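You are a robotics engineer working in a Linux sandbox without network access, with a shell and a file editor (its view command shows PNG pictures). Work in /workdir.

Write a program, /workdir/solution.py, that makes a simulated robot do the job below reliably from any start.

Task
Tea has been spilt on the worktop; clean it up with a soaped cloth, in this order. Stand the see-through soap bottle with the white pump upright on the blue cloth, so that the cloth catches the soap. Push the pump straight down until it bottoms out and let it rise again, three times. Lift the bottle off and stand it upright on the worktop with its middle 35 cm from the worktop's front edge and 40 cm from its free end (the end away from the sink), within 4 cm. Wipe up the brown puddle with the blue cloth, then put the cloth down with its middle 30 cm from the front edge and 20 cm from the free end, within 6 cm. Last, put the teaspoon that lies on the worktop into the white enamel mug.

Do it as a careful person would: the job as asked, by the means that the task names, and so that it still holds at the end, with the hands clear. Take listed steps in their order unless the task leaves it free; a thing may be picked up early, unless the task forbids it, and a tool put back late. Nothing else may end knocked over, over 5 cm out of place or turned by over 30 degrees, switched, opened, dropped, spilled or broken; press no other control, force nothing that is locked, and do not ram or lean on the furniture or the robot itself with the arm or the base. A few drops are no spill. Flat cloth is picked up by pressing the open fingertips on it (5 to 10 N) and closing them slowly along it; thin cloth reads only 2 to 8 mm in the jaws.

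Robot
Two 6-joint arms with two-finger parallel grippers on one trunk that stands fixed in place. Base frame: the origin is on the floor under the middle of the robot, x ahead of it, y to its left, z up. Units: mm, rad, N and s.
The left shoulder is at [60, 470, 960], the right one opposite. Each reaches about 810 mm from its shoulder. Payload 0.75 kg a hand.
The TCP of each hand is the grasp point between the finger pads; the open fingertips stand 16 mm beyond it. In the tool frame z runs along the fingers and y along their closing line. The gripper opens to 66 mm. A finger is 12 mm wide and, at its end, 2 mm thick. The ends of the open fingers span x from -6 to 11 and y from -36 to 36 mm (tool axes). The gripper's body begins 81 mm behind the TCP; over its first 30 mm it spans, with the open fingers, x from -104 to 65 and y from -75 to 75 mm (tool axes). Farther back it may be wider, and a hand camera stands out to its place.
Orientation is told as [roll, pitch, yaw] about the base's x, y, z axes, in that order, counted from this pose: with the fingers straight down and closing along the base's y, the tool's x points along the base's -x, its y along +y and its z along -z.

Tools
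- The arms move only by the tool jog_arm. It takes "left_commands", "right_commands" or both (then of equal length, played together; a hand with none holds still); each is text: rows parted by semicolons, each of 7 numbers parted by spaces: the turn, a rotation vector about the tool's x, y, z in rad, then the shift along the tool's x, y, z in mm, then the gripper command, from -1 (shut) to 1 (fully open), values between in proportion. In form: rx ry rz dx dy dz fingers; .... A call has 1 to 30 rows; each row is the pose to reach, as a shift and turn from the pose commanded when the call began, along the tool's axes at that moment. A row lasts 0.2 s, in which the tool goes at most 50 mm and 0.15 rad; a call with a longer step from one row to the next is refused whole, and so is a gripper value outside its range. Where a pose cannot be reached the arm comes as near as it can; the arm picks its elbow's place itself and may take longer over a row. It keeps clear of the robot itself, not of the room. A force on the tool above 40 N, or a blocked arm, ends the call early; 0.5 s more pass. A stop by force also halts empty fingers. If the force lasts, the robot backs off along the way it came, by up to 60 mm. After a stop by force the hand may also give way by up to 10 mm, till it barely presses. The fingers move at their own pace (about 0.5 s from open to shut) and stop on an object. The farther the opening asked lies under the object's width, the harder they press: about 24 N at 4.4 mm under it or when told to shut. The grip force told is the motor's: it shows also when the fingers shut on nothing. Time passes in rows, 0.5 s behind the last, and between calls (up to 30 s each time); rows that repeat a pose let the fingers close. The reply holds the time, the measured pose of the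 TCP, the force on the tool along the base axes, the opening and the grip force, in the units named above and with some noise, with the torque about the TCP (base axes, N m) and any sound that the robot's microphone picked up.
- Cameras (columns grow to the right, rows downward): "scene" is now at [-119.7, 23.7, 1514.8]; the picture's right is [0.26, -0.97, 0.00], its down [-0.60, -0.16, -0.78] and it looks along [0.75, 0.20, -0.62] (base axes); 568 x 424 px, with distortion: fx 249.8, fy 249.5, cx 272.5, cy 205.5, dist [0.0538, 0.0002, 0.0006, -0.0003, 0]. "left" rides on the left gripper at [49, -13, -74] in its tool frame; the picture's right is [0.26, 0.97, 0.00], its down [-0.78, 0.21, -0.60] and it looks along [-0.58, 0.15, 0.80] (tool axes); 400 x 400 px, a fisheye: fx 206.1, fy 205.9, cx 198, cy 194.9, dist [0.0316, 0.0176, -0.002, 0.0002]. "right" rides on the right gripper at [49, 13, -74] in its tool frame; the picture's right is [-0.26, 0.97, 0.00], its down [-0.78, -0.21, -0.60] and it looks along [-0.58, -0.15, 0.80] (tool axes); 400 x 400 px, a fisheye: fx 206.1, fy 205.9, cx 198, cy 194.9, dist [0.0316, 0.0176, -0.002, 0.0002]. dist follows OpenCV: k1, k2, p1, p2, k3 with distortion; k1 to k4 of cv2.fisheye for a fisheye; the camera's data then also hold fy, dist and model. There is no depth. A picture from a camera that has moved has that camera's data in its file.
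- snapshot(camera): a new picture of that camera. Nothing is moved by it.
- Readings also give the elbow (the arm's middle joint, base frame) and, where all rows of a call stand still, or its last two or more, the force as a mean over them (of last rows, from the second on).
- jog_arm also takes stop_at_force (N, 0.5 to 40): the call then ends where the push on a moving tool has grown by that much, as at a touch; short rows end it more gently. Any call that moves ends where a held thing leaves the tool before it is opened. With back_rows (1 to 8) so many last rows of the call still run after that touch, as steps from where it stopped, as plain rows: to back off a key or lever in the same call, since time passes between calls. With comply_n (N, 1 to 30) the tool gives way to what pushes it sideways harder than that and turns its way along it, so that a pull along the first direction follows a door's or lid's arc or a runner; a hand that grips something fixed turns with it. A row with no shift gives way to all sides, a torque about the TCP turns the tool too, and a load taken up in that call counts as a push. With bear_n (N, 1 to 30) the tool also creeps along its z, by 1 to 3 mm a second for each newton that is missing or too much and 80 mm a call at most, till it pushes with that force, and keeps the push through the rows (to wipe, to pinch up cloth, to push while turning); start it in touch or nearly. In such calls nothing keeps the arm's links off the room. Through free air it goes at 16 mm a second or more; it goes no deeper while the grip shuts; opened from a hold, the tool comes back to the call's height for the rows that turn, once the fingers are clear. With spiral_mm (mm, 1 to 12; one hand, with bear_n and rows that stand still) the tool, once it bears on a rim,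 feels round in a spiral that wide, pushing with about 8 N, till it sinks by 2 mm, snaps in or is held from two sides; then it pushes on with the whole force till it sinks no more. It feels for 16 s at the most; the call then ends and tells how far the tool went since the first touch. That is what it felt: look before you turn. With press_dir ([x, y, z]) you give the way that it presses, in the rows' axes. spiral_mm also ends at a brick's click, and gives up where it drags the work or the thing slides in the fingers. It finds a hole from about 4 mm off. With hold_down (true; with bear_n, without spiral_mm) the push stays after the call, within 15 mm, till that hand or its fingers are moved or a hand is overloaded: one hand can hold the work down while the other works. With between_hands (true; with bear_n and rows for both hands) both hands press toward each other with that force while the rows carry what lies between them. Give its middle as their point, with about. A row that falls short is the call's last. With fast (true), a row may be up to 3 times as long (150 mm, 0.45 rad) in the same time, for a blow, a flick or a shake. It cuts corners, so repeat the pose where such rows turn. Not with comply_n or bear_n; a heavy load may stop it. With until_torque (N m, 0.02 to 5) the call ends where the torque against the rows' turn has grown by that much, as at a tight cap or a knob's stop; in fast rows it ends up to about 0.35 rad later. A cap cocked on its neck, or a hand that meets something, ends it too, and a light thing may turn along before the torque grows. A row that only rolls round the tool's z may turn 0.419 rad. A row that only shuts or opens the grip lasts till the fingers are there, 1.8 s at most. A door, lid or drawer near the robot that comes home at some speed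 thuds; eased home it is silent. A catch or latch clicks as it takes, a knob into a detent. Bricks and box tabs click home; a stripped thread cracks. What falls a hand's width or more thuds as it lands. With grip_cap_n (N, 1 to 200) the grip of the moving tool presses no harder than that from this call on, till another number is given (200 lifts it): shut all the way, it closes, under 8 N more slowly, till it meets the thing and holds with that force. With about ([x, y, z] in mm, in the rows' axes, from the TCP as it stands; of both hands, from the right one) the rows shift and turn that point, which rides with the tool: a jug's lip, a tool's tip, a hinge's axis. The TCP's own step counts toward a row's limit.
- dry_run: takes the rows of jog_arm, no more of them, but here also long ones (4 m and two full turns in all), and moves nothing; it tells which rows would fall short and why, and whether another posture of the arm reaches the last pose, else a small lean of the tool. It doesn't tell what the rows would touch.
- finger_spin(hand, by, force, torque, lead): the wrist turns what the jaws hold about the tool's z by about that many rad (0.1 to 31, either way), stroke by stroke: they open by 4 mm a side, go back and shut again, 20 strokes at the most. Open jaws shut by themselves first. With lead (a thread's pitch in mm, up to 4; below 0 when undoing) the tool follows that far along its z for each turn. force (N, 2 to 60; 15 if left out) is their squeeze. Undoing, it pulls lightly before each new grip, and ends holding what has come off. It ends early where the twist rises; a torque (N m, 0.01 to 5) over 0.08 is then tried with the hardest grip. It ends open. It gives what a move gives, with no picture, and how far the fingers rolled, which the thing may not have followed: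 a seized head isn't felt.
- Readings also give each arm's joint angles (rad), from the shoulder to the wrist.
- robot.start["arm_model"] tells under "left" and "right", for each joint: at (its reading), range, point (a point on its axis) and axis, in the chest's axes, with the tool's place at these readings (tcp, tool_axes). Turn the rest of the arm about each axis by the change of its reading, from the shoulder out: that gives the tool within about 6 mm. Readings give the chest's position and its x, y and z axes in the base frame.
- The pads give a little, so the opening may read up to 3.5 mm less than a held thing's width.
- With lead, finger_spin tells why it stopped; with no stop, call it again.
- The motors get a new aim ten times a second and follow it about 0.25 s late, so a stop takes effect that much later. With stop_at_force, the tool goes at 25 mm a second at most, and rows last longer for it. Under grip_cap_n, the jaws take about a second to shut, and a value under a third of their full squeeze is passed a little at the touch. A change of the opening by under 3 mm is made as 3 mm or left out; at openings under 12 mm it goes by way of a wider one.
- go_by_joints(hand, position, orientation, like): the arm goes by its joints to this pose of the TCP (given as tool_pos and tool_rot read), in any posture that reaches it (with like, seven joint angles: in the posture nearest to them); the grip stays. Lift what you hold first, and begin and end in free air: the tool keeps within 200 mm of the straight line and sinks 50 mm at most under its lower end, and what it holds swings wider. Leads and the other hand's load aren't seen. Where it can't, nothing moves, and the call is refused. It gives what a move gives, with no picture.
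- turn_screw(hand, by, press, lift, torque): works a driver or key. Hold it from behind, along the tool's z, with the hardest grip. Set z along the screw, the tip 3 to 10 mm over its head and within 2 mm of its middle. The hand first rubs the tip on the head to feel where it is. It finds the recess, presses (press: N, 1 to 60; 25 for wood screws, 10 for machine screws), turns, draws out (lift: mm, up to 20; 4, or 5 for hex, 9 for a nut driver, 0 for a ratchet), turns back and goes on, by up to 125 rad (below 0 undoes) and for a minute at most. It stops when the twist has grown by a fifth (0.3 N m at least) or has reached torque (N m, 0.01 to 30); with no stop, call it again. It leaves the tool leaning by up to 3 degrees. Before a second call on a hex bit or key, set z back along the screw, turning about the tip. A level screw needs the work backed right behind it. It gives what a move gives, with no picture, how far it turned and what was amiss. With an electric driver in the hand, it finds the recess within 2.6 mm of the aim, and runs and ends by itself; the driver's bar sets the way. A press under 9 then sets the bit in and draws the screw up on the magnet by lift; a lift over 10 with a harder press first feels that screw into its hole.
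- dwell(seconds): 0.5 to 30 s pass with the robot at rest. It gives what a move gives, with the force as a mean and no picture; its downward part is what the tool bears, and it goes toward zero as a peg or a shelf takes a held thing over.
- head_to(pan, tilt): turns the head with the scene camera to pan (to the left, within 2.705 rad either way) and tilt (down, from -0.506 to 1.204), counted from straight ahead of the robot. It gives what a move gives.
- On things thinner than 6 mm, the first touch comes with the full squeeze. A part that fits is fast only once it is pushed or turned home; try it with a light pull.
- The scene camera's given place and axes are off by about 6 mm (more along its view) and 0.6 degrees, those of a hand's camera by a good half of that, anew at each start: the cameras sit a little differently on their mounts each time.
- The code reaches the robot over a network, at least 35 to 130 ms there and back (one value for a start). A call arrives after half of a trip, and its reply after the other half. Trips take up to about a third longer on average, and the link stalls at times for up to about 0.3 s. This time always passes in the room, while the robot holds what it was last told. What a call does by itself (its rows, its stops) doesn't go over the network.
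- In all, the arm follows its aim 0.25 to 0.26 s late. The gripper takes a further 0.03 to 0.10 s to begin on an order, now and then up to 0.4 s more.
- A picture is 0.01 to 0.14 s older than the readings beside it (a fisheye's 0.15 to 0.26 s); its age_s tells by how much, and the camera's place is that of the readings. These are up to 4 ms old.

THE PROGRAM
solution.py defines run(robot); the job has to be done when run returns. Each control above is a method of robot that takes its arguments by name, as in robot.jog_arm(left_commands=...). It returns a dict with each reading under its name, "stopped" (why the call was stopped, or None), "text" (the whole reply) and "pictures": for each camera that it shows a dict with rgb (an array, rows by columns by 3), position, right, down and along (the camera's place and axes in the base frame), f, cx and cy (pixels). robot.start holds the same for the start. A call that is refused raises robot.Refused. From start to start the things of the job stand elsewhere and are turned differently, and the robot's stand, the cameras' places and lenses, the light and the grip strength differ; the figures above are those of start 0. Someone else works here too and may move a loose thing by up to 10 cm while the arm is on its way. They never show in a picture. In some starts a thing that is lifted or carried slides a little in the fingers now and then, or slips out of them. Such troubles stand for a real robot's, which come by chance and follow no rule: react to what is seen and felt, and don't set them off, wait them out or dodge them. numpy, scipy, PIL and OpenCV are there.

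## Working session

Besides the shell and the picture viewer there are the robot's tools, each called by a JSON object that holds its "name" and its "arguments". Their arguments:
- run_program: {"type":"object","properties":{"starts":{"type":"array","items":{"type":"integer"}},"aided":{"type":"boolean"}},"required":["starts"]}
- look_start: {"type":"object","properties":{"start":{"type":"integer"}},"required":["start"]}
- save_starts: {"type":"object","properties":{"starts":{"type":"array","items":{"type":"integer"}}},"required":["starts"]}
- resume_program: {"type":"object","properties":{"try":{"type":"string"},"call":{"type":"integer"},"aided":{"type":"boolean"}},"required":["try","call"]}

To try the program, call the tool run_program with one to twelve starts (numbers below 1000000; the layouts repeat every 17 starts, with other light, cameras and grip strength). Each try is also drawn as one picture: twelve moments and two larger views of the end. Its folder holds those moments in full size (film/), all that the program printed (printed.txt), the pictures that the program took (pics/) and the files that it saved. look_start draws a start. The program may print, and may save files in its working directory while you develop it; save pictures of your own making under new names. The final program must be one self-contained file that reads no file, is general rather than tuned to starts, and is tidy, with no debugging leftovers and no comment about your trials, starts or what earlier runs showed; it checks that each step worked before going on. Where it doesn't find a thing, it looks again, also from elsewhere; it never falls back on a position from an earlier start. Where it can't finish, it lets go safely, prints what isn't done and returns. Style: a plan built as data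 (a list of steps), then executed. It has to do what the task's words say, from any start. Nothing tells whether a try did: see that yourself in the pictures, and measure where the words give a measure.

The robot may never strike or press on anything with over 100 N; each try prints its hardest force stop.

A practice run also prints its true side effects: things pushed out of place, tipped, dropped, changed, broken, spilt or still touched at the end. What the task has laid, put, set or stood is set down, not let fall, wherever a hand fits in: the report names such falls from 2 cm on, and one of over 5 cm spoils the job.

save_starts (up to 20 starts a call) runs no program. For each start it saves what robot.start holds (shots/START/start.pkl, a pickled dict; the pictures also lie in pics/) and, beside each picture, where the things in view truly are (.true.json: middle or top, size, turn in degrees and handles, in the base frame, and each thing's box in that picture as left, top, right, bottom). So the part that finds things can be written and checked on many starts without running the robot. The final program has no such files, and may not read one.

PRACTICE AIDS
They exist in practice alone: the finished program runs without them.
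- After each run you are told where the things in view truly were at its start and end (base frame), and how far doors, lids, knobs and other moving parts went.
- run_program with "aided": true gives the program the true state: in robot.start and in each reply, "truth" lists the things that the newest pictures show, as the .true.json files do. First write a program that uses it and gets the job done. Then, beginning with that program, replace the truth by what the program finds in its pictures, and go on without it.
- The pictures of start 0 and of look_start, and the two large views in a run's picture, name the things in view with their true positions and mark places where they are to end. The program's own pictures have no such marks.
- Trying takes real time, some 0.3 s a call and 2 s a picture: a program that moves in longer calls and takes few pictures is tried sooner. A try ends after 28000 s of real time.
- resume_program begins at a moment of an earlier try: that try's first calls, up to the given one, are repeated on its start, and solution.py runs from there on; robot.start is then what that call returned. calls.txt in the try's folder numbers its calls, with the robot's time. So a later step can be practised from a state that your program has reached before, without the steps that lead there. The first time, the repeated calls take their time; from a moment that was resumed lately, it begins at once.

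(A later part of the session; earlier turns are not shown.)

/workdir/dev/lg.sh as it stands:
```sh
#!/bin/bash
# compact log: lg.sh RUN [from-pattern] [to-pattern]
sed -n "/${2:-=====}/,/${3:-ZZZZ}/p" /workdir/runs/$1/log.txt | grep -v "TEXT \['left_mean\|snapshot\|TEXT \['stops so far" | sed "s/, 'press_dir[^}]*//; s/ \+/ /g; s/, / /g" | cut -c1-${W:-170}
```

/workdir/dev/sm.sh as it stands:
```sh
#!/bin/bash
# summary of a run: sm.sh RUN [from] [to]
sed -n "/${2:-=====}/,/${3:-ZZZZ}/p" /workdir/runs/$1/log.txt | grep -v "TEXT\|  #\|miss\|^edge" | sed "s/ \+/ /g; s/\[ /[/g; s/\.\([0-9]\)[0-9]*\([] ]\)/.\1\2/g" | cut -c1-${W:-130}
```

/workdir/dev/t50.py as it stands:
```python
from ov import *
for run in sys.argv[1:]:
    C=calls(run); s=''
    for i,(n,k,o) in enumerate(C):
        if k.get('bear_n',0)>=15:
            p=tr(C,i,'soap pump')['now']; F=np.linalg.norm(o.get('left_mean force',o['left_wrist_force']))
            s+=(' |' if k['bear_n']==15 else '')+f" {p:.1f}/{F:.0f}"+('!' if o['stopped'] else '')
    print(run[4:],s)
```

{"name": "run_program", "arguments": {"starts": [29,31,26,48,46,18,21,25,28,32], "aided": true}}

```text
start 29: the program ran to its end; ended at 310 s after 160 calls; force stops 0; side effects: none; picture: runs/020_start29/film.png
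truly, at the start (base frame, mm): soap pump bottle middle [450.0, 20.0, 991.0], turned 90.0 degrees; microfibre cloth middle [446.0, 241.0, 913.0], its own corners [[589.0, 115.0, 913.0], [575.0, 374.0, 913.0], [312.0, 363.0, 913.0], [327.0, 104.0, 914.0]], 100% lying open; soap pump middle [441.0, 20.0, 1104.0], slid to -0.0 (shut 0.0, open 13.0); left sink unit worktop top [588.0, 93.0, 910.0], turned -90.0 degrees; teaspoon middle [332.0, -166.0, 917.0], turned -74.0 degrees; enamel mug middle [461.0, -108.0, 950.0], turned -90.0 degrees
truly, at the end (base frame, mm): soap pump bottle middle [621.0, 65.0, 991.0], turned 108.0 degrees; microfibre cloth middle [561.0, 240.0, 924.0], its own corners [[601.0, 131.0, 914.0], [609.0, 343.0, 913.0], [448.0, 309.0, 915.0], [517.0, 125.0, 913.0]], 40% lying open; soap pump middle [612.0, 62.0, 1104.0], slid to -0.0 (shut 0.0, open 13.0); left sink unit worktop top [588.0, 93.0, 910.0], turned -90.0 degrees; teaspoon middle [470.0, -74.0, 969.0], turned -129.0 degrees; enamel mug middle [461.0, -108.0, 950.0], turned -90.0 degrees
truly, parts that move: soap pump slides from 0 (shut) to 13 (open) mm: -0 at the start, -0 to 13 on the way, -0 at the end; glass cleaner trigger turns from 0 (shut) to 20 (open) degrees: -0 at the start, -0 to -0 on the way, -0 at the end; sink unit cupboard door turns from 0 (shut) to 94 (open) degrees: 0 at the start, 0 to 0 on the way, 0 at the end
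All done.

start 31: the program ran to its end; ended at 388 s after 199 calls; force stops 1, the hardest at 40 N; side effects: none; picture: runs/020_start31/film.png
truly, at the start (base frame, mm): soap pump bottle middle [500.0, 70.0, 991.0], turned 90.0 degrees; microfibre cloth middle [496.0, 291.0, 913.0], its own corners [[639.0, 165.0, 913.0], [625.0, 424.0, 913.0], [362.0, 413.0, 913.0], [377.0, 154.0, 914.0]], 100% lying open; soap pump middle [491.0, 70.0, 1104.0], slid to -0.0 (shut 0.0, open 13.0); left sink unit worktop top [638.0, 143.0, 910.0], turned -90.0 degrees; teaspoon middle [396.0, -146.0, 917.0], turned 136.0 degrees; enamel mug middle [600.0, -119.0, 950.0], turned -98.0 degrees
truly, at the end (base frame, mm): soap pump bottle middle [674.0, 115.0, 991.0], turned 112.0 degrees; microfibre cloth middle [635.0, 320.0, 922.0], its own corners [[595.0, 199.0, 913.0], [642.0, 405.0, 913.0], [538.0, 400.0, 913.0], [538.0, 249.0, 914.0]], 44% lying open; soap pump middle [666.0, 111.0, 1104.0], slid to -0.0 (shut 0.0, open 13.0); left sink unit worktop top [638.0, 143.0, 910.0], turned -90.0 degrees; teaspoon middle [617.0, -98.0, 967.0], turned -131.0 degrees; enamel mug middle [600.0, -119.0, 950.0], turned -98.0 degrees
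truly, parts that move: soap pump slides from 0 (shut) to 13 (open) mm: -0 at the start, -0 to 13 on the way, -0 at the end; glass cleaner trigger turns from 0 (shut) to 20 (open) degrees: -0 at the start, -0 to -0 on the way, -0 at the end; sink unit cupboard door turns from 0 (shut) to 94 (open) degrees: 0 at the start, 0 to 0 on the way, 0 at the end
Could not stand the bottle at its place: stopped in row 4 (left hand): the force on the tool passed its limit at 40 N (the readings are from after the stop); the commanded pose is now the measured one
All done.

start 26: the program ran to its end; ended at 299 s after 161 calls; force stops 0; side effects: none; picture: runs/020_start26/film.png
truly, at the start (base frame, mm): soap pump bottle middle [450.0, 20.0, 991.0], turned 90.0 degrees; microfibre cloth middle [446.0, 241.0, 913.0], its own corners [[589.0, 115.0, 913.0], [575.0, 374.0, 913.0], [312.0, 363.0, 913.0], [327.0, 104.0, 914.0]], 100% lying open; soap pump middle [441.0, 20.0, 1104.0], slid to -0.0 (shut 0.0, open 13.0); left sink unit worktop top [588.0, 93.0, 910.0], turned -90.0 degrees; teaspoon middle [333.0, -97.0, 917.0], turned -87.0 degrees; enamel mug middle [552.0, -159.0, 950.0], turned 178.0 degrees
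truly, at the end (base frame, mm): soap pump bottle middle [625.0, 70.0, 991.0], turned 111.0 degrees; microfibre cloth middle [572.0, 248.0, 925.0], its own corners [[566.0, 123.0, 913.0], [619.0, 302.0, 912.0], [499.0, 362.0, 913.0], [486.0, 171.0, 913.0]], 41% lying open; soap pump middle [617.0, 67.0, 1104.0], slid to -0.0 (shut 0.0, open 13.0); left sink unit worktop top [588.0, 93.0, 910.0], turned -90.0 degrees; teaspoon middle [569.0, -158.0, 970.0], turned -126.0 degrees; enamel mug middle [542.0, -175.0, 950.0], turned 177.0 degrees
truly, parts that move: soap pump slides from 0 (shut) to 13 (open) mm: -0 at the start, -0 to 13 on the way, -0 at the end; glass cleaner trigger turns from 0 (shut) to 20 (open) degrees: -0 at the start, -0 to -0 on the way, -0 at the end; sink unit cupboard door turns from 0 (shut) to 94 (open) degrees: 0 at the start, 0 to 0 on the way, 0 at the end
All done.

start 48: the program ran to its end; ended at 363 s after 191 calls; force stops 0; side effects: none; picture: runs/020_start48/film.png
truly, at the start (base frame, mm): soap pump bottle middle [500.0, 70.0, 991.0], turned 90.0 degrees; microfibre cloth middle [496.0, 291.0, 913.0], its own corners [[639.0, 165.0, 913.0], [625.0, 424.0, 913.0], [362.0, 413.0, 913.0], [377.0, 154.0, 914.0]], 100% lying open; soap pump middle [491.0, 70.0, 1104.0], slid to -0.0 (shut 0.0, open 13.0); left sink unit worktop top [638.0, 143.0, 910.0], turned -90.0 degrees; teaspoon middle [396.0, -146.0, 917.0], turned 136.0 degrees; enamel mug middle [600.0, -119.0, 950.0], turned -98.0 degrees
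truly, at the end (base frame, mm): soap pump bottle middle [691.0, 104.0, 991.0], turned 120.0 degrees; microfibre cloth middle [645.0, 314.0, 921.0], its own corners [[625.0, 187.0, 913.0], [617.0, 387.0, 912.0], [536.0, 397.0, 913.0], [567.0, 219.0, 914.0]], 48% lying open; soap pump middle [683.0, 99.0, 1104.0], slid to -0.0 (shut 0.0, open 13.0); left sink unit worktop top [638.0, 143.0, 910.0], turned -90.0 degrees; teaspoon middle [613.0, -101.0, 966.0], turned -138.0 degrees; enamel mug middle [598.0, -121.0, 950.0], turned -97.0 degrees
truly, parts that move: soap pump slides from 0 (shut) to 13 (open) mm: -0 at the start, -0 to 13 on the way, -0 at the end; glass cleaner trigger turns from 0 (shut) to 20 (open) degrees: -0 at the start, -0 to -0 on the way, -0 at the end; sink unit cupboard door turns from 0 (shut) to 94 (open) degrees: 0 at the start, 0 to 0 on the way, 0 at the end; tap spout turns from 0 (shut) to 60 (open) degrees: 0 at the start, 0 to 0 on the way, 0 at the end
Could not put the spoon into the mug: stopped in row 6 (right hand): the held thing left the tool; the commanded pose is now the measured one
All done.

start 46: the program ran to its end; ended at 305 s after 157 calls; force stops 0; side effects: none; picture: runs/020_start46/film.png
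truly, at the start (base frame, mm): soap pump bottle middle [450.0, 20.0, 991.0], turned 90.0 degrees; microfibre cloth middle [446.0, 241.0, 913.0], its own corners [[589.0, 115.0, 913.0], [575.0, 374.0, 913.0], [312.0, 363.0, 913.0], [327.0, 104.0, 914.0]], 100% lying open; soap pump middle [441.0, 20.0, 1104.0], slid to -0.0 (shut 0.0, open 13.0); left sink unit worktop top [588.0, 93.0, 910.0], turned -90.0 degrees; teaspoon middle [332.0, -166.0, 917.0], turned -74.0 degrees; enamel mug middle [461.0, -108.0, 950.0], turned -90.0 degrees
truly, at the end (base frame, mm): soap pump bottle middle [628.0, 69.0, 991.0], turned 108.0 degrees; microfibre cloth middle [567.0, 256.0, 922.0], its own corners [[560.0, 131.0, 913.0], [592.0, 362.0, 913.0], [474.0, 342.0, 913.0], [490.0, 171.0, 914.0]], 42% lying open; soap pump middle [619.0, 66.0, 1104.0], slid to -0.0 (shut 0.0, open 13.0); left sink unit worktop top [588.0, 93.0, 910.0], turned -90.0 degrees; teaspoon middle [468.0, -74.0, 969.0], turned -130.0 degrees; enamel mug middle [461.0, -108.0, 950.0], turned -90.0 degrees
truly, parts that move: soap pump slides from 0 (shut) to 13 (open) mm: -0 at the start, -0 to 13 on the way, -0 at the end; glass cleaner trigger turns from 0 (shut) to 20 (open) degrees: -0 at the start, -0 to -0 on the way, -0 at the end; sink unit cupboard door turns from 0 (shut) to 94 (open) degrees: 0 at the start, 0 to 0 on the way, 0 at the end
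All done.

start 18: the program ran to its end; ended at 375 s after 196 calls; force stops 0; side effects: none; picture: runs/020_start18/film.png
truly, at the start (base frame, mm): soap pump bottle middle [450.0, 20.0, 991.0], turned 90.0 degrees; microfibre cloth middle [446.0, 241.0, 913.0], its own corners [[589.0, 115.0, 913.0], [575.0, 374.0, 913.0], [312.0, 363.0, 913.0], [327.0, 104.0, 914.0]], 100% lying open; soap pump middle [441.0, 20.0, 1104.0], slid to -0.0 (shut 0.0, open 13.0); left sink unit worktop top [588.0, 93.0, 910.0], turned -90.0 degrees; teaspoon middle [450.0, -59.0, 917.0], turned 176.0 degrees; enamel mug middle [549.0, -190.0, 950.0], turned 130.0 degrees
truly, at the end (base frame, mm): soap pump bottle middle [622.0, 73.0, 991.0], turned 109.0 degrees; microfibre cloth middle [567.0, 256.0, 925.0], its own corners [[590.0, 129.0, 913.0], [617.0, 318.0, 912.0], [490.0, 366.0, 913.0], [477.0, 188.0, 916.0]], 41% lying open; soap pump middle [613.0, 70.0, 1104.0], slid to -0.0 (shut 0.0, open 13.0); left sink unit worktop top [588.0, 93.0, 910.0], turned -90.0 degrees; teaspoon middle [576.0, -189.0, 969.0], turned -169.0 degrees; enamel mug middle [550.0, -190.0, 950.0], turned 130.0 degrees
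truly, parts that move: soap pump slides from 0 (shut) to 13 (open) mm: -0 at the start, -0 to 13 on the way, -0 at the end; glass cleaner trigger turns from 0 (shut) to 20 (open) degrees: -0 at the start, -0 to -0 on the way, -0 at the end; sink unit cupboard door turns from 0 (shut) to 94 (open) degrees: 0 at the start, 0 to 0 on the way, 0 at the end; tap spout turns from 0 (shut) to 60 (open) degrees: 0 at the start, 0 to 0 on the way, 0 at the end
Could not put the spoon into the mug: the spoon is not in view
All done.

start 21: the program ran to its end; ended at 358 s after 194 calls; force stops 0; side effects: none; picture: runs/020_start21/film.png
truly, at the start (base frame, mm): soap pump bottle middle [450.0, 20.0, 991.0], turned 90.0 degrees; microfibre cloth middle [446.0, 241.0, 913.0], its own corners [[589.0, 115.0, 913.0], [575.0, 374.0, 913.0], [312.0, 363.0, 913.0], [327.0, 104.0, 914.0]], 100% lying open; soap pump middle [441.0, 20.0, 1104.0], slid to -0.0 (shut 0.0, open 13.0); left sink unit worktop top [588.0, 93.0, 910.0], turned -90.0 degrees; teaspoon middle [357.0, -6.0, 917.0], turned -78.0 degrees; enamel mug middle [532.0, -116.0, 950.0], turned 108.0 degrees
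truly, at the end (base frame, mm): soap pump bottle middle [621.0, 57.0, 991.0], turned 122.0 degrees; microfibre cloth middle [587.0, 263.0, 921.0], its own corners [[585.0, 106.0, 915.0], [589.0, 344.0, 913.0], [478.0, 336.0, 913.0], [515.0, 186.0, 914.0]], 44% lying open; soap pump middle [614.0, 52.0, 1104.0], slid to -0.0 (shut 0.0, open 13.0); left sink unit worktop top [588.0, 93.0, 910.0], turned -90.0 degrees; teaspoon middle [551.0, -112.0, 970.0], turned -125.0 degrees; enamel mug middle [533.0, -116.0, 950.0], turned 108.0 degrees
truly, parts that move: soap pump slides from 0 (shut) to 13 (open) mm: -0 at the start, -0 to 13 on the way, -0 at the end; glass cleaner trigger turns from 0 (shut) to 20 (open) degrees: -0 at the start, -0 to -0 on the way, -0 at the end; sink unit cupboard door turns from 0 (shut) to 94 (open) degrees: 0 at the start, 0 to 0 on the way, 0 at the end
All done.

start 25: the program ran to its end; ended at 313 s after 166 calls; force stops 0; side effects: none; picture: runs/020_start25/film.png
truly, at the start (base frame, mm): soap pump bottle middle [450.0, -30.0, 991.0], turned 90.0 degrees; microfibre cloth middle [446.0, 191.0, 913.0], its own corners [[589.0, 65.0, 913.0], [575.0, 324.0, 913.0], [312.0, 313.0, 913.0], [327.0, 54.0, 914.0]], 100% lying open; soap pump middle [441.0, -30.0, 1104.0], slid to -0.0 (shut 0.0, open 13.0); left sink unit worktop top [588.0, 43.0, 910.0], turned -90.0 degrees; teaspoon middle [397.0, -262.0, 917.0], turned 77.0 degrees; enamel mug middle [595.0, -111.0, 950.0], turned 162.0 degrees
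truly, at the end (base frame, mm): soap pump bottle middle [635.0, 13.0, 991.0], turned 106.0 degrees; microfibre cloth middle [586.0, 212.0, 925.0], its own corners [[661.0, 105.0, 919.0], [630.0, 257.0, 912.0], [487.0, 313.0, 913.0], [511.0, 125.0, 914.0]], 41% lying open; soap pump middle [627.0, 11.0, 1104.0], slid to -0.0 (shut 0.0, open 13.0); left sink unit worktop top [588.0, 43.0, 910.0], turned -90.0 degrees; teaspoon middle [610.0, -100.0, 966.0], turned -136.0 degrees; enamel mug middle [592.0, -111.0, 950.0], turned 163.0 degrees
truly, parts that move: soap pump slides from 0 (shut) to 13 (open) mm: -0 at the start, -0 to 13 on the way, -0 at the end; glass cleaner trigger turns from 0 (shut) to 20 (open) degrees: -0 at the start, -0 to -0 on the way, -0 at the end; sink unit cupboard door turns from 0 (shut) to 94 (open) degrees: 0 at the start, 0 to 0 on the way, 0 at the end
Could not push the pump three times: the bottle is not where it was expected
All done.

start 28: the program ran to its end; ended at 361 s after 187 calls; force stops 0; side effects: none; picture: runs/020_start28/film.png
truly, at the start (base frame, mm): soap pump bottle middle [450.0, 20.0, 991.0], turned 90.0 degrees; microfibre cloth middle [446.0, 241.0, 913.0], its own corners [[589.0, 115.0, 913.0], [575.0, 374.0, 913.0], [312.0, 363.0, 913.0], [327.0, 104.0, 914.0]], 100% lying open; soap pump middle [441.0, 20.0, 1104.0], slid to -0.0 (shut 0.0, open 13.0); left sink unit worktop top [588.0, 93.0, 910.0], turned -90.0 degrees; teaspoon middle [371.0, -186.0, 917.0], turned -33.0 degrees; enamel mug middle [644.0, -46.0, 950.0], turned -5.0 degrees
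truly, at the end (base frame, mm): soap pump bottle middle [648.0, 53.0, 991.0], turned 116.0 degrees; microfibre cloth middle [591.0, 248.0, 925.0], its own corners [[616.0, 129.0, 913.0], [563.0, 348.0, 913.0], [498.0, 350.0, 913.0], [519.0, 158.0, 920.0]], 41% lying open; soap pump middle [640.0, 49.0, 1104.0], slid to -0.0 (shut 0.0, open 13.0); left sink unit worktop top [588.0, 93.0, 910.0], turned -90.0 degrees; teaspoon middle [642.0, -27.0, 970.0], turned -127.0 degrees; enamel mug middle [644.0, -46.0, 950.0], turned -5.0 degrees
truly, parts that move: soap pump slides from 0 (shut) to 13 (open) mm: -0 at the start, -0 to 13 on the way, -0 at the end; glass cleaner trigger turns from 0 (shut) to 20 (open) degrees: -0 at the start, -0 to -0 on the way, -0 at the end; sink unit cupboard door turns from 0 (shut) to 94 (open) degrees: 0 at the start, 0 to 0 on the way, 0 at the end
All done.

start 32: the program ran to its end; ended at 297 s after 157 calls; force stops 1, the hardest at 40 N; side effects: none; picture: runs/020_start32/film.png
truly, at the start (base frame, mm): soap pump bottle middle [450.0, -30.0, 991.0], turned 90.0 degrees; microfibre cloth middle [446.0, 191.0, 913.0], its own corners [[589.0, 65.0, 913.0], [575.0, 324.0, 913.0], [312.0, 313.0, 913.0], [327.0, 54.0, 914.0]], 100% lying open; soap pump middle [441.0, -30.0, 1104.0], slid to -0.0 (shut 0.0, open 13.0); left sink unit worktop top [588.0, 43.0, 910.0], turned -90.0 degrees; teaspoon middle [387.0, -112.0, 917.0], turned -11.0 degrees; enamel mug middle [552.0, -223.0, 950.0], turned -162.0 degrees
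truly, at the end (base frame, mm): soap pump bottle middle [646.0, 18.0, 991.0], turned 107.0 degrees; microfibre cloth middle [602.0, 212.0, 921.0], its own corners [[666.0, 73.0, 913.0], [611.0, 303.0, 913.0], [507.0, 331.0, 913.0], [551.0, 91.0, 915.0]], 50% lying open; soap pump middle [637.0, 16.0, 1104.0], slid to -0.0 (shut 0.0, open 13.0); left sink unit worktop top [588.0, 43.0, 910.0], turned -90.0 degrees; teaspoon middle [581.0, -215.0, 967.0], turned -141.0 degrees; enamel mug middle [552.0, -223.0, 950.0], turned -162.0 degrees
truly, parts that move: soap pump slides from 0 (shut) to 13 (open) mm: -0 at the start, -0 to 13 on the way, -0 at the end; glass cleaner trigger turns from 0 (shut) to 20 (open) degrees: -0 at the start, -0 to -0 on the way, -0 at the end; sink unit cupboard door turns from 0 (shut) to 94 (open) degrees: 0 at the start, 0 to 0 on the way, 0 at the end; tap spout turns from 0 (shut) to 60 (open) degrees: 0 at the start, 0 to 0 on the way, 0 at the end
Could not stand the bottle at its place: stopped in row 4 (left hand): the force on the tool passed its limit at 40 N (the readings are from after the stop); the commanded pose is now the measured one
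All done.
```

```bash
cd /workdir && for r in 31 32; do W=130 dev/lg.sh 020_start$r "===== stand the bottle at" "Could not" | grep "  #\| #" | grep -B2 -A9 "stopped" | cut -c1-90; done; dev/sm.sh 020_start25 "===== push" "===== stand"; cd dev; python t50.py 020_start25; cd ..; dev/sm.sh 020_start28 "===== stand the bottle at" "===== wipe" | grep "off\|error"
```

```text
 #119 t222.8 L jog3 [672.8 114.2 1073.6] F [-19.9 7.3 0.3] w 28.2 
 #120 t224.7 L jog6 [673.1 113.4 1101.2] F [8.3 -5.2 -14.2] w 28.2 
 #122 t229.9 L jog5 [681.7 128.5 1097.8] F [3.2 -1.3 -0.1] w 28.2 stopped in row 4 (left h
 #123 t231.2 L jog3 [681.9 127.9 1098.4] F [4.3 -0.1 -1.2] w 28.2 
 #124 t232.2 L jog2 [681.9 127.9 1095.2] F [8.7 -2.6 0.8] w 28.2 
 #125 t233.3 L jog2 [681.8 127.8 1092.1] F [8.9 -2.4 -0.3] w 28.2 
 #126 t234.3 L jog2 [682.0 128.0 1090.4] F [7.8 -2.0 0.9] w 28.2 
 #127 t235.4 L jog2 [681.9 127.8 1088.5] F [5.9 -1.8 0.7] w 28.2 
 #128 t236.5 L jog2 [681.6 128.1 1085.7] F [7.7 -1.5 -0.5] w 28.2 
 #129 t237.5 L jog2 [681.6 128.1 1082.6] F [7.8 -1.3 0.7] w 28.2 
 #130 t238.6 L jog2 [681.2 127.9 1079.3] F [7.2 -1.4 -0.8] w 28.2 
 #131 t239.6 L jog2 [681.0 128.0 1076.9] F [6.4 0.2 0.5] w 28.2 
 #85 t151.4 L jog9 [592.6 85.1 1115.8] F [-19.8 11.5 -6.7] w 27.6 
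 #87 t157.4 L jog9 [643.6 23.9 1114.9] F [-28.3 13.7 -6.6] w 27.6 
 #89 t162.2 L jog4 [647.7 28.1 1088.8] F [9.1 -4.7 1.1] w 27.6 stopped in row 4 (left hand
 #90 t163.4 L jog3 [648.4 28.5 1088.0] F [-17.4 10.7 -5.0] w 27.6 
 #91 t164.4 L jog2 [648.6 28.4 1088.3] F [9.1 -3.9 0.5] w 27.6 
 #92 t165.4 L jog2 [648.6 28.4 1086.0] F [8.7 -3.4 1.6] w 27.6 
 #93 t166.4 L jog2 [649.0 28.2 1084.4] F [4.5 -1.1 1.5] w 27.6 
 #94 t167.4 L jog2 [648.6 28.1 1077.2] F [10.9 -5.0 0.1] w 27.6 
 #95 t168.4 L jog2 [648.8 28.0 1077.6] F [5.3 -0.7 0.8] w 27.6 
 #96 t170.0 L jog3 [649.5 28.1 1078.8] F [14.7 -6.9 0.7] w 47.9 
===== push the pump three times
bottle score 0.3 [492.1 181.5 1114. ]
on cloth 97 110 nozzle 203
bottle score 0.3 [492.1 181.5 1114. ]
bottle fit [491.3 187.7 1058.0] [1. -1. 201.] 0.21
Could not push the pump three times: the bottle is not where it was expected
bottle score 0.3 [492.1 181.5 1114. ]
on cloth 97 110 nozzle 203
bottle score 0.3 [492.1 181.5 1114. ]
bottle fit [493.6 181.9 1053.4] [-4. -0. 198.] 0.23
bottle fit [480.9 190.5 1076.1 ] [-2. -4. 202.] 0.26
PUSH sunk 13.1 off [-3.2 0.7] lean 28
bottle fit [479.6 189.7 1077.7] [-4. -5. 205.] 0.27
PUSH sunk 15.4 off [3.1 0.0] lean 28
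bottle fit [479.5 189.1 1079.2] [-4. -4. 203.] 0.27
PUSH sunk 16.4 off [-1.4 0.5] lean 28
===== stand the bottle at its place
start25  | 12.3/26 13.0/30 | 13.0/24 13.0/33 | 12.2/25 13.0/30
BOTTLE off [-154.1 185. ]
scene error [0.2 -2.4 -0. ]
BOTTLE off [-18.1 -11. ]
scene error [13.1 -7.2 -0. ]
BOTTLE off [1.8 -7. ]
```

```bash
cd /workdir; ls; wc -l src/*.py; cat src/10_geometry.py src/20_outline.py
```

```text
__pycache__
dev
pics
runs
shots
solution.py
src
start0
  121 src/10_geometry.py
   95 src/20_outline.py
  261 src/30_scene.py
  181 src/40_arm.py
  565 src/50_job.py
 1223 total
"""Soap a cloth, wipe up spilt tea with it and put a teaspoon into a mug."""
import contextlib
import itertools
from collections import namedtuple

import cv2
import numpy as np
from scipy import ndimage
from scipy.spatial.transform import Rotation

UP = np.array([0.0, 0.0, 1.0])
FINGERS_DOWN = np.diag([-1.0, 1.0, -1.0])

# Sizes in mm.
WORKTOP_Z, WORKTOP_DEPTH, SINK_FROM_FRONT, SINK_FROM_END = 910.0, 600.0, 75.0, 765.0
BOTTLE_RADIUS, COLLAR_Z, PUMP_TOP_Z, NOZZLE_REACH, PUMP_TRAVEL = 36.0, 160.0, 204.0, 65.0, 13.0
MUG_HEIGHT, MUG_RADIUS = 80.0, 41.5
SPOON_LENGTH = 140.0
OPEN = 66.0

# Places in the tool frame: the middle of the pads, the fingertips, and the hand's bulky parts.
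PAD = np.array([3.0, 0.0, 0.0])
TIP = np.array([5.0, 0.0, 16.0])
BULK = np.array([[x, side * y, z] for side in (-1, 1) for x, y, z in (
    (0, 55, -45), (20, 75, -81), (-20, 75, -81), (65, 25, -72), (65, 25, -111), (-60, 25, -81), (-60, 0, -81),
    (-104, 25, -81), (-104, 0, -81), (-104, 25, -125), (40, 40, -190), (-40, 40, -190))], float)


class Trouble(Exception):
    """An action did not go as planned."""


class Slipped(Trouble):
    """What was held has left the fingers."""


# ---------------------------------------------------------------- geometry

def unit(v):
    return np.asarray(v, float) / np.linalg.norm(v)


def turn(vector):
    """Rotation matrix of a rotation vector."""
    return cv2.Rodrigues(np.asarray(vector, float))[0]


def turn_between(a, b):
    """Rotation vector, in base axes, that takes orientation a to b."""
    return Rotation.from_matrix(b @ a.T).as_rotvec()


def toward(heading):
    return np.array([np.cos(heading), np.sin(heading), 0.0])


def heading_of(v):
    return np.arctan2(v[1], v[0])


def at_height(p, z):
    return np.array([p[0], p[1], z], float)


def apart(a, b):
    """Distance between two places, seen from above."""
    return float(np.hypot(a[0] - b[0], a[1] - b[1]))


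def middle_of(polygon):
    moments = cv2.moments(polygon)
    return np.array([moments["m10"] / moments["m00"], moments["m01"] / moments["m00"], WORKTOP_Z])


def depth_in(polygon, place):
    """How far a place lies inside a polygon, seen from above."""
    return cv2.pointPolygonTest(polygon, (float(place[0]), float(place[1])), True)


def hand_axes(heading, lean, roll=0.0):
    """Fingers leaning from straight down toward a heading, rolled about their own axis."""
    return turn(heading * UP) @ turn([0, -lean, 0]) @ FINGERS_DOWN @ turn(roll * UP)


class Picture:
    """A picture with its camera's lens and place."""

    def __init__(self, data, shift=0.0):
        self.rgb = np.ascontiguousarray(data["rgb"])
        self.eye = np.asarray(data["position"], float) + shift
        self.axes = np.array([data["right"], data["down"], data["along"]], float).T
        self.focal = np.array([data["f"], data.get("fy", data["f"])])
        self.centre = np.array([data["cx"], data["cy"]])
        self.dist = np.asarray(data.get("dist", np.zeros(5)), float)
        self.fisheye = data.get("model") == "fisheye"

    def pixels(self, points):
        x, y, z = np.moveaxis((np.asarray(points, float) - self.eye) @ self.axes, -1, 0)
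        d = self.dist
        if self.fisheye:
            r = np.hypot(x, y) + 1e-9
            angle = np.minimum(np.arctan2(r, z), 1.6)
            s = angle * angle
            k = angle * (1 + s * (d[0] + s * (d[1] + s * (d[2] + s * d[3])))) / r
            u, v = x * k, y * k
        else:
            x, y = x / np.maximum(z, 1), y / np.maximum(z, 1)
            s = x * x + y * y
            k = 1 + s * (d[0] + s * (d[1] + s * d[4]))
            u = x * k + 2 * d[2] * x * y + d[3] * (s + 2 * x * x)
            v = y * k + 2 * d[3] * x * y + d[2] * (s + 2 * y * y)
        return np.stack([u, v], -1) * self.focal + self.centre

    def sample(self, image, points, outside=0.0):
        """Values of an image of this camera at a two-dimensional array of points."""
        uv = self.pixels(points).astype(np.float32)
        return cv2.remap(image, uv[..., 0], uv[..., 1], cv2.INTER_LINEAR, borderValue=(outside,) * 4)

    def log_colour(self, blur):
        return np.log(cv2.GaussianBlur(self.rgb.astype(np.float32), (0, 0), blur) + 20)


# ---------------------------------------------------------------- fitting outlines to pictures
# An outline is a list of pieces: (points, tangents, outward directions, shade), where shade is
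# +1 if the inside is lighter than the outside, -1 if it is darker and 0 if it may be either.

def straight(a, b, outward, shade, count):
    a, b = np.asarray(a, float), np.asarray(b, float)
    points = np.linspace(a, b, count + 2)[1:-1]
    return points, np.tile(unit(b - a), (count, 1)), np.tile(unit(outward), (count, 1)), np.full(count, shade)


def arc(radius, z, first, last, shade, count):
    outward = np.array([toward(a) for a in np.linspace(first, last, count + 2)[1:-1]])
    return radius * outward + z * UP, np.cross(UP, outward), outward, np.full(count, shade)


def tube(a, b, radius, eye, shade, count):
    """The two sides of a cylinder from a to b, as seen from the eye."""
    a, b = np.asarray(a, float), np.asarray(b, float)
    side = unit(np.cross(b - a, eye - a))
    front = unit(np.cross(side, b - a))
    sine = radius / max((eye - a) @ front, 1.5 * radius)
    normals = [sine * front + s * np.sqrt(1 - sine ** 2) * side for s in (-1, 1)]
    return [straight(a + radius * n, b + radius * n, n, shade, count) for n in normals]


def bottle_outline(eye):
    """The soap bottle about the middle of its collar, with the nozzle along x."""
    a = heading_of(eye)
    return [*tube(-145 * UP, -50 * UP, 35.5, eye, -1, 16), arc(34, -157, a - 1.2, a + 1.2, -1, 12),
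            *tube(-8 * UP, 7 * UP, 16, eye, 0, 4), arc(16, -8, a - 1.3, a + 1.3, 1, 10),
            arc(16, 6.5, a + 1.4, a + 2.5, 1, 4), arc(16, 6.5, a - 2.5, a - 1.4, 1, 4),
            arc(15.5, 6.5, a - 1.3, a + 1.3, 1, 8), *tube(7 * UP, 24 * UP, 4.3, eye, 0, 4),
            *tube(30 * UP, 43 * UP, 14.3, eye, 0, 4), arc(14.3, 29.5, a - 1.3, a + 1.3, 0, 10),
            arc(13.3, 44, a + 1.9, a + 4.4, 1, 10),
            *tube([16, 0, 36.4], [58, 0, 34.1], 3.5, eye, 1, 8), *tube([61, 0, 32], [65, 0, 24], 3.2, eye, 0, 3)]


def finger_outline(width):
    """The ends of both fingers in the tool frame."""
    pieces = []
    for s in (-1, 1):
        y = s * width / 2
        pieces += [straight([8, y + 1.5 * s, 16], [13.5, y + 15 * s, -14], [1, 0, 1], -1, 10),
                   straight([8, y, 16], [-2, y, 16], [0, -s, 1], -1, 8),
                   straight([-2, y, 16], [-7, y, -14], [-1, -s, 0], -1, 10)]
    return pieces


def pose_axes(poses):
    """Rotations of poses given as rows of (x, y, z, tilt about x, tilt about y, heading)."""
    tilts = Rotation.from_rotvec(poses[..., 3:6] * [1, 1, 0])
    return (tilts * Rotation.from_rotvec(poses[..., 5:6] * UP)).as_matrix()


def placed(poses, points):
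    return np.einsum("...ij,mj->...mi", pose_axes(poses), points) + poses[..., None, :3]


def edge_score(picture, outline, pose, blur):
    """A function that tells how well the outline lies on edges, for poses near the given one."""
    pieces = outline(pose_axes(pose).T @ (picture.eye - pose[:3]))
    points, tangents, outward, shade = (np.concatenate(part) for part in zip(*pieces))
    here, ahead, out = (picture.pixels(placed(pose, points + d)) for d in (0, 0.5 * tangents, 0.5 * outward))
    normal = (ahead - here)[:, ::-1] * [1, -1]
    normal *= (np.sign(np.sum(normal * (out - here), 1)) / (np.linalg.norm(normal, axis=1) + 1e-9))[:, None]
    image = picture.log_colour(blur)
    slopes = [cv2.Scharr(image, -1, dx, 1 - dx) * (blur / 12.8) for dx in (1, 0)]

    def score(poses):
        world = placed(poses, points)
        gx, gy = (picture.sample(slope, world) for slope in slopes)
        across = gx * normal[:, :1] + gy * normal[:, 1:]
        along = gy * normal[:, :1] - gx * normal[:, 1:]
        strength = np.sqrt(np.mean(across ** 2, -1)) * np.where(shade * across.mean(-1) > 0, 0.3, 1)
        strength = np.maximum(strength - np.sqrt(np.mean(along ** 2, -1)), 0)
        return np.mean(strength / (strength + 0.2), -1)
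    return score


def fit_outline(picture, outline, pose, spread):
    """The pose near the given one at which the outline fits best, and how well it fits (0 to 1)."""
    random = np.random.default_rng(0)
    pose, spread = np.asarray(pose, float), np.asarray(spread, float)
    cover = np.diag(spread ** 2)
    floor = np.diag(np.minimum(spread, [1, 1, 1, 0.008, 0.008, 0.03]) ** 2)
    for blur, count, rounds in ((2.5, 3000, 3), (1.5, 1000, 4), (0.8, 600, 8)):
        score = edge_score(picture, outline, pose, blur)
        cover = cover + floor
        for _ in range(rounds):
            poses = random.multivariate_normal(pose, cover, count)
            best = poses[np.argsort(-score(poses))[:count // 40]]
            pose, cover = best[:len(best) // 2].mean(0), 0.25 * cover + 0.75 * np.cov(best.T)
    return pose, float(score(pose[None])[0])
```

```bash
cd /workdir; cat src/30_scene.py
```

```text
# ---------------------------------------------------------------- finding things

class TopView:
    """A level square at height z, redrawn from a picture as seen from straight above."""

    def __init__(self, picture, z, middle, half=440, step=2.0):
        self.step = step
        x, y = self.offsets(half)
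        self.points = np.dstack([middle[0] + x, middle[1] + y, np.full_like(x, z)])
        self.rgb = picture.sample(picture.rgb.astype(np.float32), self.points)
        self.grey = self.rgb.mean(-1)

    def offsets(self, half):
        ticks = np.arange(-round(half / self.step), round(half / self.step) + 1) * self.step
        return np.meshgrid(ticks, ticks, indexing="ij")

    def patches(self, mask, least):
        """The connected parts of a mask that cover at least so many square mm, largest first."""
        labels, _ = ndimage.label(mask)
        areas = np.bincount(labels.ravel())[1:] * self.step ** 2
        return [labels == k + 1 for k in np.argsort(-areas) if areas[k] >= least]

    def grown(self, mask, by):
        return cv2.distanceTransform(np.uint8(~mask), cv2.DIST_L2, 3) * self.step <= by

    def beside(self, image, offset):
        """For each place, the image's value at an offset from it."""
        shift = np.float32([[1, 0, -offset[1] / self.step], [0, 1, -offset[0] / self.step]])
        return cv2.warpAffine(image, shift, image.shape[::-1], borderMode=cv2.BORDER_REPLICATE)

    def mean_over(self, image, shape):
        """For each place, the mean of the image over a shape laid there."""
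        return cv2.filter2D(np.float32(image), -1, np.float32(shape / shape.sum()))

    def paint_over(self, mask):
        """Give the places of a mask the shade of the nearest place outside it."""
        self.grey = self.grey[tuple(ndimage.distance_transform_edt(mask, return_distances=False, return_indices=True))]

    def ground(self):
        return np.float32(cv2.medianBlur(np.uint8(self.grey), 2 * round(25 / self.step) + 1))

    def busy(self):
        """How far each place stands out from its surroundings, from 0 to 1."""
        ground = self.ground()
        return np.clip(abs(self.grey - ground) / (ground + 10) / 0.2 - 0.25, 0, 1)

    def usual_colour(self, worktop):
        bare = worktop.holds(self.points) & (self.grey > 45) & ~is_blue(self.rgb)
        if not bare.any():
            raise Trouble("the worktop is not in view")
        return np.median(self.rgb[bare], 0)

    def odd(self, worktop):
        """Where the colour is plainly not the worktop's."""
        colours = np.log((cv2.GaussianBlur(self.rgb, (0, 0), 2 / self.step) + 10) / (self.usual_colour(worktop) + 10))
        return (np.ptp(colours, axis=-1) > 0.2) | (colours.mean(-1) < -0.6)

    def peak(self, score):
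        k = np.unravel_index(np.argmax(score), score.shape)
        return self.points[k], float(score[k])


def is_blue(rgb):
    red, green, blue = np.moveaxis(np.float32(rgb), -1, 0)
    return (blue > 1.45 * red + 8) & (blue > 1.25 * green + 5)


def edges_along(strip, contrast):
    """How plainly, from 0 to 1, each place of an image lies on an edge that runs along its columns."""
    lengthwise, crosswise = np.abs(np.gradient(strip))
    edges = np.maximum(crosswise - 2 * lengthwise, 0)
    return edges / (edges + contrast)


class Worktop:
    """The worktop's front corner at the free end, and the edges that meet there."""

    def __init__(self, picture):
        view = TopView(picture, WORKTOP_Z, (600, 0), 700)
        patches = view.patches(is_blue(view.rgb), 4000)
        if not patches:
            raise Trouble("the worktop with the cloth is not in view")
        cloth = view.points[patches[0]].mean(0)
        colour = np.median(view.rgb[view.grown(patches[0], 40) & ~view.grown(patches[0], 10)], 0)
        image = np.float32(picture.rgb / colour)
        image[ndimage.binary_dilation(is_blue(picture.rgb), iterations=3) | (image.max(-1) == 0)] = np.nan

        def edge(start, along, length, outward):
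            """Contrast and distance of the strongest straight edge that lies outward from a line."""
            far, side = np.meshgrid(np.arange(0, 500, 2.0), np.arange(0, length, 6.0), indexing="ij")
            colours = picture.sample(image, start + far[..., None] * outward + side[..., None] * along, np.nan)
            steps = np.nan_to_num(colours[:-2] - colours[2:]).clip(-0.3, 0.3).mean(1)
            light = np.nan_to_num(colours[:-2], nan=1.0).mean((1, 2)) > 0.55
            contrast = np.linalg.norm(steps, axis=1) * np.minimum.accumulate(light)
            return contrast.max(), 2.0 * np.argmax(contrast) + 2

        front_contrast, front, angle = max(
            (*edge(cloth + 100 * toward(a + np.pi / 2), toward(a - np.pi / 2), 600, -toward(a)), a)
            for a in np.arange(-0.2, 0.2, 0.005))
        self.back, self.along = toward(angle), toward(angle - np.pi / 2)
        end_contrast, end = edge(cloth - (front - 10) * self.back, self.back, 330, -self.along)
        print('edge', front_contrast), print('edge', end_contrast)  #D
        if min(front_contrast, end_contrast) < 0.05:
            raise Trouble("the worktop's edges are not clear")
        self.corner = cloth - front * self.back - end * self.along
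        self.middle = self.place(WORKTOP_DEPTH / 2, SINK_FROM_END / 2)

    def place(self, from_front, from_end):
        return self.corner + from_front * self.back + from_end * self.along

    def measure(self, points):
        return (points - self.corner) @ self.back, (points - self.corner) @ self.along

    def is_sink(self, points):
        from_front, from_end = self.measure(points)
        return (from_front > SINK_FROM_FRONT) & (from_end > SINK_FROM_END)

    def holds(self, points, margin=0.0):
        """Whether points lie over the worktop, at least margin from its edges."""
        from_front, from_end = self.measure(points)
        inside = (from_front > margin) & (from_front < WORKTOP_DEPTH - margin) & (from_end > margin)
        return inside & ~self.is_sink(points)


def find_cloth(picture, worktop):
    """The polygon round the blue cloth."""
    view = TopView(picture, WORKTOP_Z + 5, worktop.middle)
    patches = view.patches(is_blue(view.rgb) & worktop.holds(view.points, -40), 4000)
    if not patches:
        raise Trouble("the cloth is not in view")
    return cv2.convexHull(np.float32(view.points[patches[0]][:, :2]))


def find_tea(picture, worktop, least):
    """The places on the worktop that are covered by brown patches of at least so many square mm."""
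    view = TopView(picture, WORKTOP_Z, worktop.middle)
    red, green, blue = np.moveaxis(cv2.GaussianBlur(view.rgb, (0, 0), 1.5) / view.usual_colour(worktop) + 0.05, -1, 0)
    brown = (red > 1.22 * blue) & (red > 1.03 * green) & (red > 0.45) & worktop.holds(view.points, 10)
    sponge = view.grown(ndimage.binary_opening((green > 1.2 * red) & (green > 1.15 * blue), iterations=3), 50)
    patches = [patch for patch in view.patches(brown, least) if not (patch & sponge).any()]
    return view.points[np.any(patches, 0)] if patches else np.empty((0, 3))


def find_puddle(picture, worktop):
    tea = find_tea(picture, worktop, 500)
    if not len(tea):
        raise Trouble("the puddle is not in view")
    return tea


def find_bottle(picture, worktop):
    """The pose of the standing bottle's collar, by its white head and collar over a dark body."""
    def level(z):
        return TopView(picture, WORKTOP_Z + z, worktop.middle)

    view = level(PUMP_TOP_Z)
    radius = np.hypot(*view.offsets(30))
    light = level(0).usual_colour(worktop).mean()
    white = view.rgb.min(-1) / light
    head = view.mean_over(white, radius < 11) - view.mean_over(white, (radius > 20) & (radius < 30))
    collar = view.mean_over(level(COLLAR_Z + 4).grey / light, radius < 14)
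    body = np.mean([view.mean_over(level(z).grey < 0.6 * light, radius < 28) for z in (10, 40, 70, 100)], 0)
    top, score = view.peak(head.clip(0) * collar.clip(0, 1) ** 2 * body * worktop.holds(view.points, 20))
    print('bottle score', round(score, 2), top)  #D
    if score < 0.11:
        raise Trouble("the bottle is not in view")
    headings = np.arange(0, 2 * np.pi, 0.05)
    rays = np.array([[top - 8 * UP + r * toward(a) for r in range(20, 60, 3)] for a in headings])
    nozzle = headings[np.argmax(picture.sample(np.float32(picture.rgb.min(-1)), rays).mean(1))]
    return np.r_[at_height(top, WORKTOP_Z + COLLAR_Z), 0, 0, nozzle]


def rings(view):
    """For each place, how much it looks like the middle of the mug's thin, dark blue rim."""
    _, green, blue = np.moveaxis(np.log(cv2.GaussianBlur(view.rgb, (0, 0), 1 / view.step) + 20), -1, 0)
    tint = cv2.GaussianBlur(blue - green, (0, 0), 2 / view.step)
    score = 0
    for outward in map(toward, np.arange(40) * np.pi / 20):
        inside, on, outside = (view.beside(green, (MUG_RADIUS + d) * outward) for d in (-5.5, 0, 5.5))
        before, after = (view.beside(green, MUG_RADIUS * outward + d * np.cross(UP, outward)) for d in (-4, 4))
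        darker = np.maximum(inside - on, 0) + np.clip(outside - on, 0, np.maximum(inside - on, 0))
        inside, on, outside = (view.beside(tint, (MUG_RADIUS + d) * outward) for d in (-10, 0, 10))
        score += np.tanh(np.maximum(darker - abs(before - after), 0) / 0.15) / 60
        score += np.tanh(np.maximum(on - np.maximum(inside, outside), 0) / 0.03) / 60
    return score


def find_mug(picture, worktop):
    """The middle of the mug's rim: a ring round a plain, light inside."""
    view = TopView(picture, WORKTOP_Z + MUG_HEIGHT, worktop.middle)
    radius = np.hypot(*view.offsets(32))
    clutter = view.mean_over(np.maximum(view.busy(), view.odd(worktop)), radius < 32)
    rim, score = view.peak((rings(view) - 0.6 * clutter) * worktop.holds(view.points, 20))
    print('mug score', round(score, 2), rim)  #D
    if score < 0.38:
        raise Trouble("the mug is not in view")
    return rim


def see_mug(picture, near):
    """The middle of the rim in a picture from close by, where its size tells how far off it is."""
    views = (TopView(picture, near[2] + higher, near, 180, 1.0) for higher in range(-20, 41, 4))
    rim, score = max((view.peak(rings(view)) for view in views), key=lambda found: found[1])
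    print('rim score', round(score, 2), rim)  #D
    if score < 0.6:
        raise Trouble("the mug is not where it was expected")
    return rim


def shows_handle(picture, rim):
    """Whether a straight edge runs from the middle of the mug out over its rim."""
    image = picture.log_colour(0.7).mean(-1)
    along, across = (grid[..., None] for grid in np.mgrid[0:60:0.75, -24:24:0.75])

    def plainness(heading):
        edges = edges_along(picture.sample(image, rim + along * toward(heading) + across * toward(heading + np.pi / 2)), 0.02)
        return ndimage.maximum_filter1d(edges, 3).mean(0).max()

    print('MUG line', round(max(map(plainness, np.arange(0, 2 * np.pi, 0.04))), 2))  #D
    return max(map(plainness, np.arange(0, 2 * np.pi, 0.04))) > 0.5


def fit_spoon(view, worktop, shown, clutter, headings, allowed=True):
    """The middle and the heading, from handle to bowl, at which a spoon's shape stands out best from clutter."""
    sink, shown = worktop.is_sink(view.points), shown & (worktop.measure(view.points)[0] > 6)
    busy = view.busy() * shown * (worktop.holds(view.points, 6) | sink)
    bowl_like = busy * np.where(view.grey > view.ground(), 0.6, 1) * ~sink
    clutter = np.maximum(clutter, view.odd(worktop)) * shown * ~sink
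    x, y = view.offsets(100)

    def match(heading):
        along, across = x * np.cos(heading) + y * np.sin(heading), y * np.cos(heading) - x * np.sin(heading)
        bowl = np.hypot((along - 48) / 22, across / 14)
        handle = np.hypot(np.maximum(abs(along + 20) - 46, 0), across)
        around = (handle > 10) & (bowl > 1.5) & ((handle < 20) | (bowl < 2.1))
        score = np.sqrt(view.mean_over(bowl_like, bowl < 1).clip(0) * view.mean_over(busy, handle < 3.5).clip(0))
        return *view.peak((score - 2 * view.mean_over(clutter, around)) * allowed), heading

    rough = max(map(match, headings), key=lambda found: found[1])[2]
    middle, score, heading = max(map(match, rough + np.arange(-3, 4) * 0.02), key=lambda found: found[1])
    print('spoon score', round(score, 2), middle, round(np.degrees(heading)))  #D
    if score < 0.42:
        raise Trouble("the spoon is not in view")
    return middle, heading


def find_spoon(picture, worktop):
    view = TopView(picture, WORKTOP_Z + 7, worktop.place(300, 500), 520)
    return fit_spoon(view, worktop, True, view.busy(), np.arange(0, 2 * np.pi, 0.1))


def see_spoon(picture, worktop, middle, heading, doubt):
    """The spoon in a picture from close by, if it is within doubt mm of where it was thought to be."""
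    view = TopView(picture, WORKTOP_Z + 7, middle, 180, 1.0)
    dark = view.grey < 0.5 * view.usual_colour(worktop).mean()
    hidden = view.grown(~view.grown(~dark, 14), 19) | (worktop.measure(view.points)[0] < 6)
    view.paint_over(hidden)         # the fingers, and what lies beyond the edge
    clutter = view.busy() ** 3      # the hand's soft shadow counts for little
    near = np.linalg.norm(view.points - middle, axis=-1) < doubt
    return fit_spoon(view, worktop, ~hidden, clutter, heading + np.arange(-4, 5) * 0.1, near)
```

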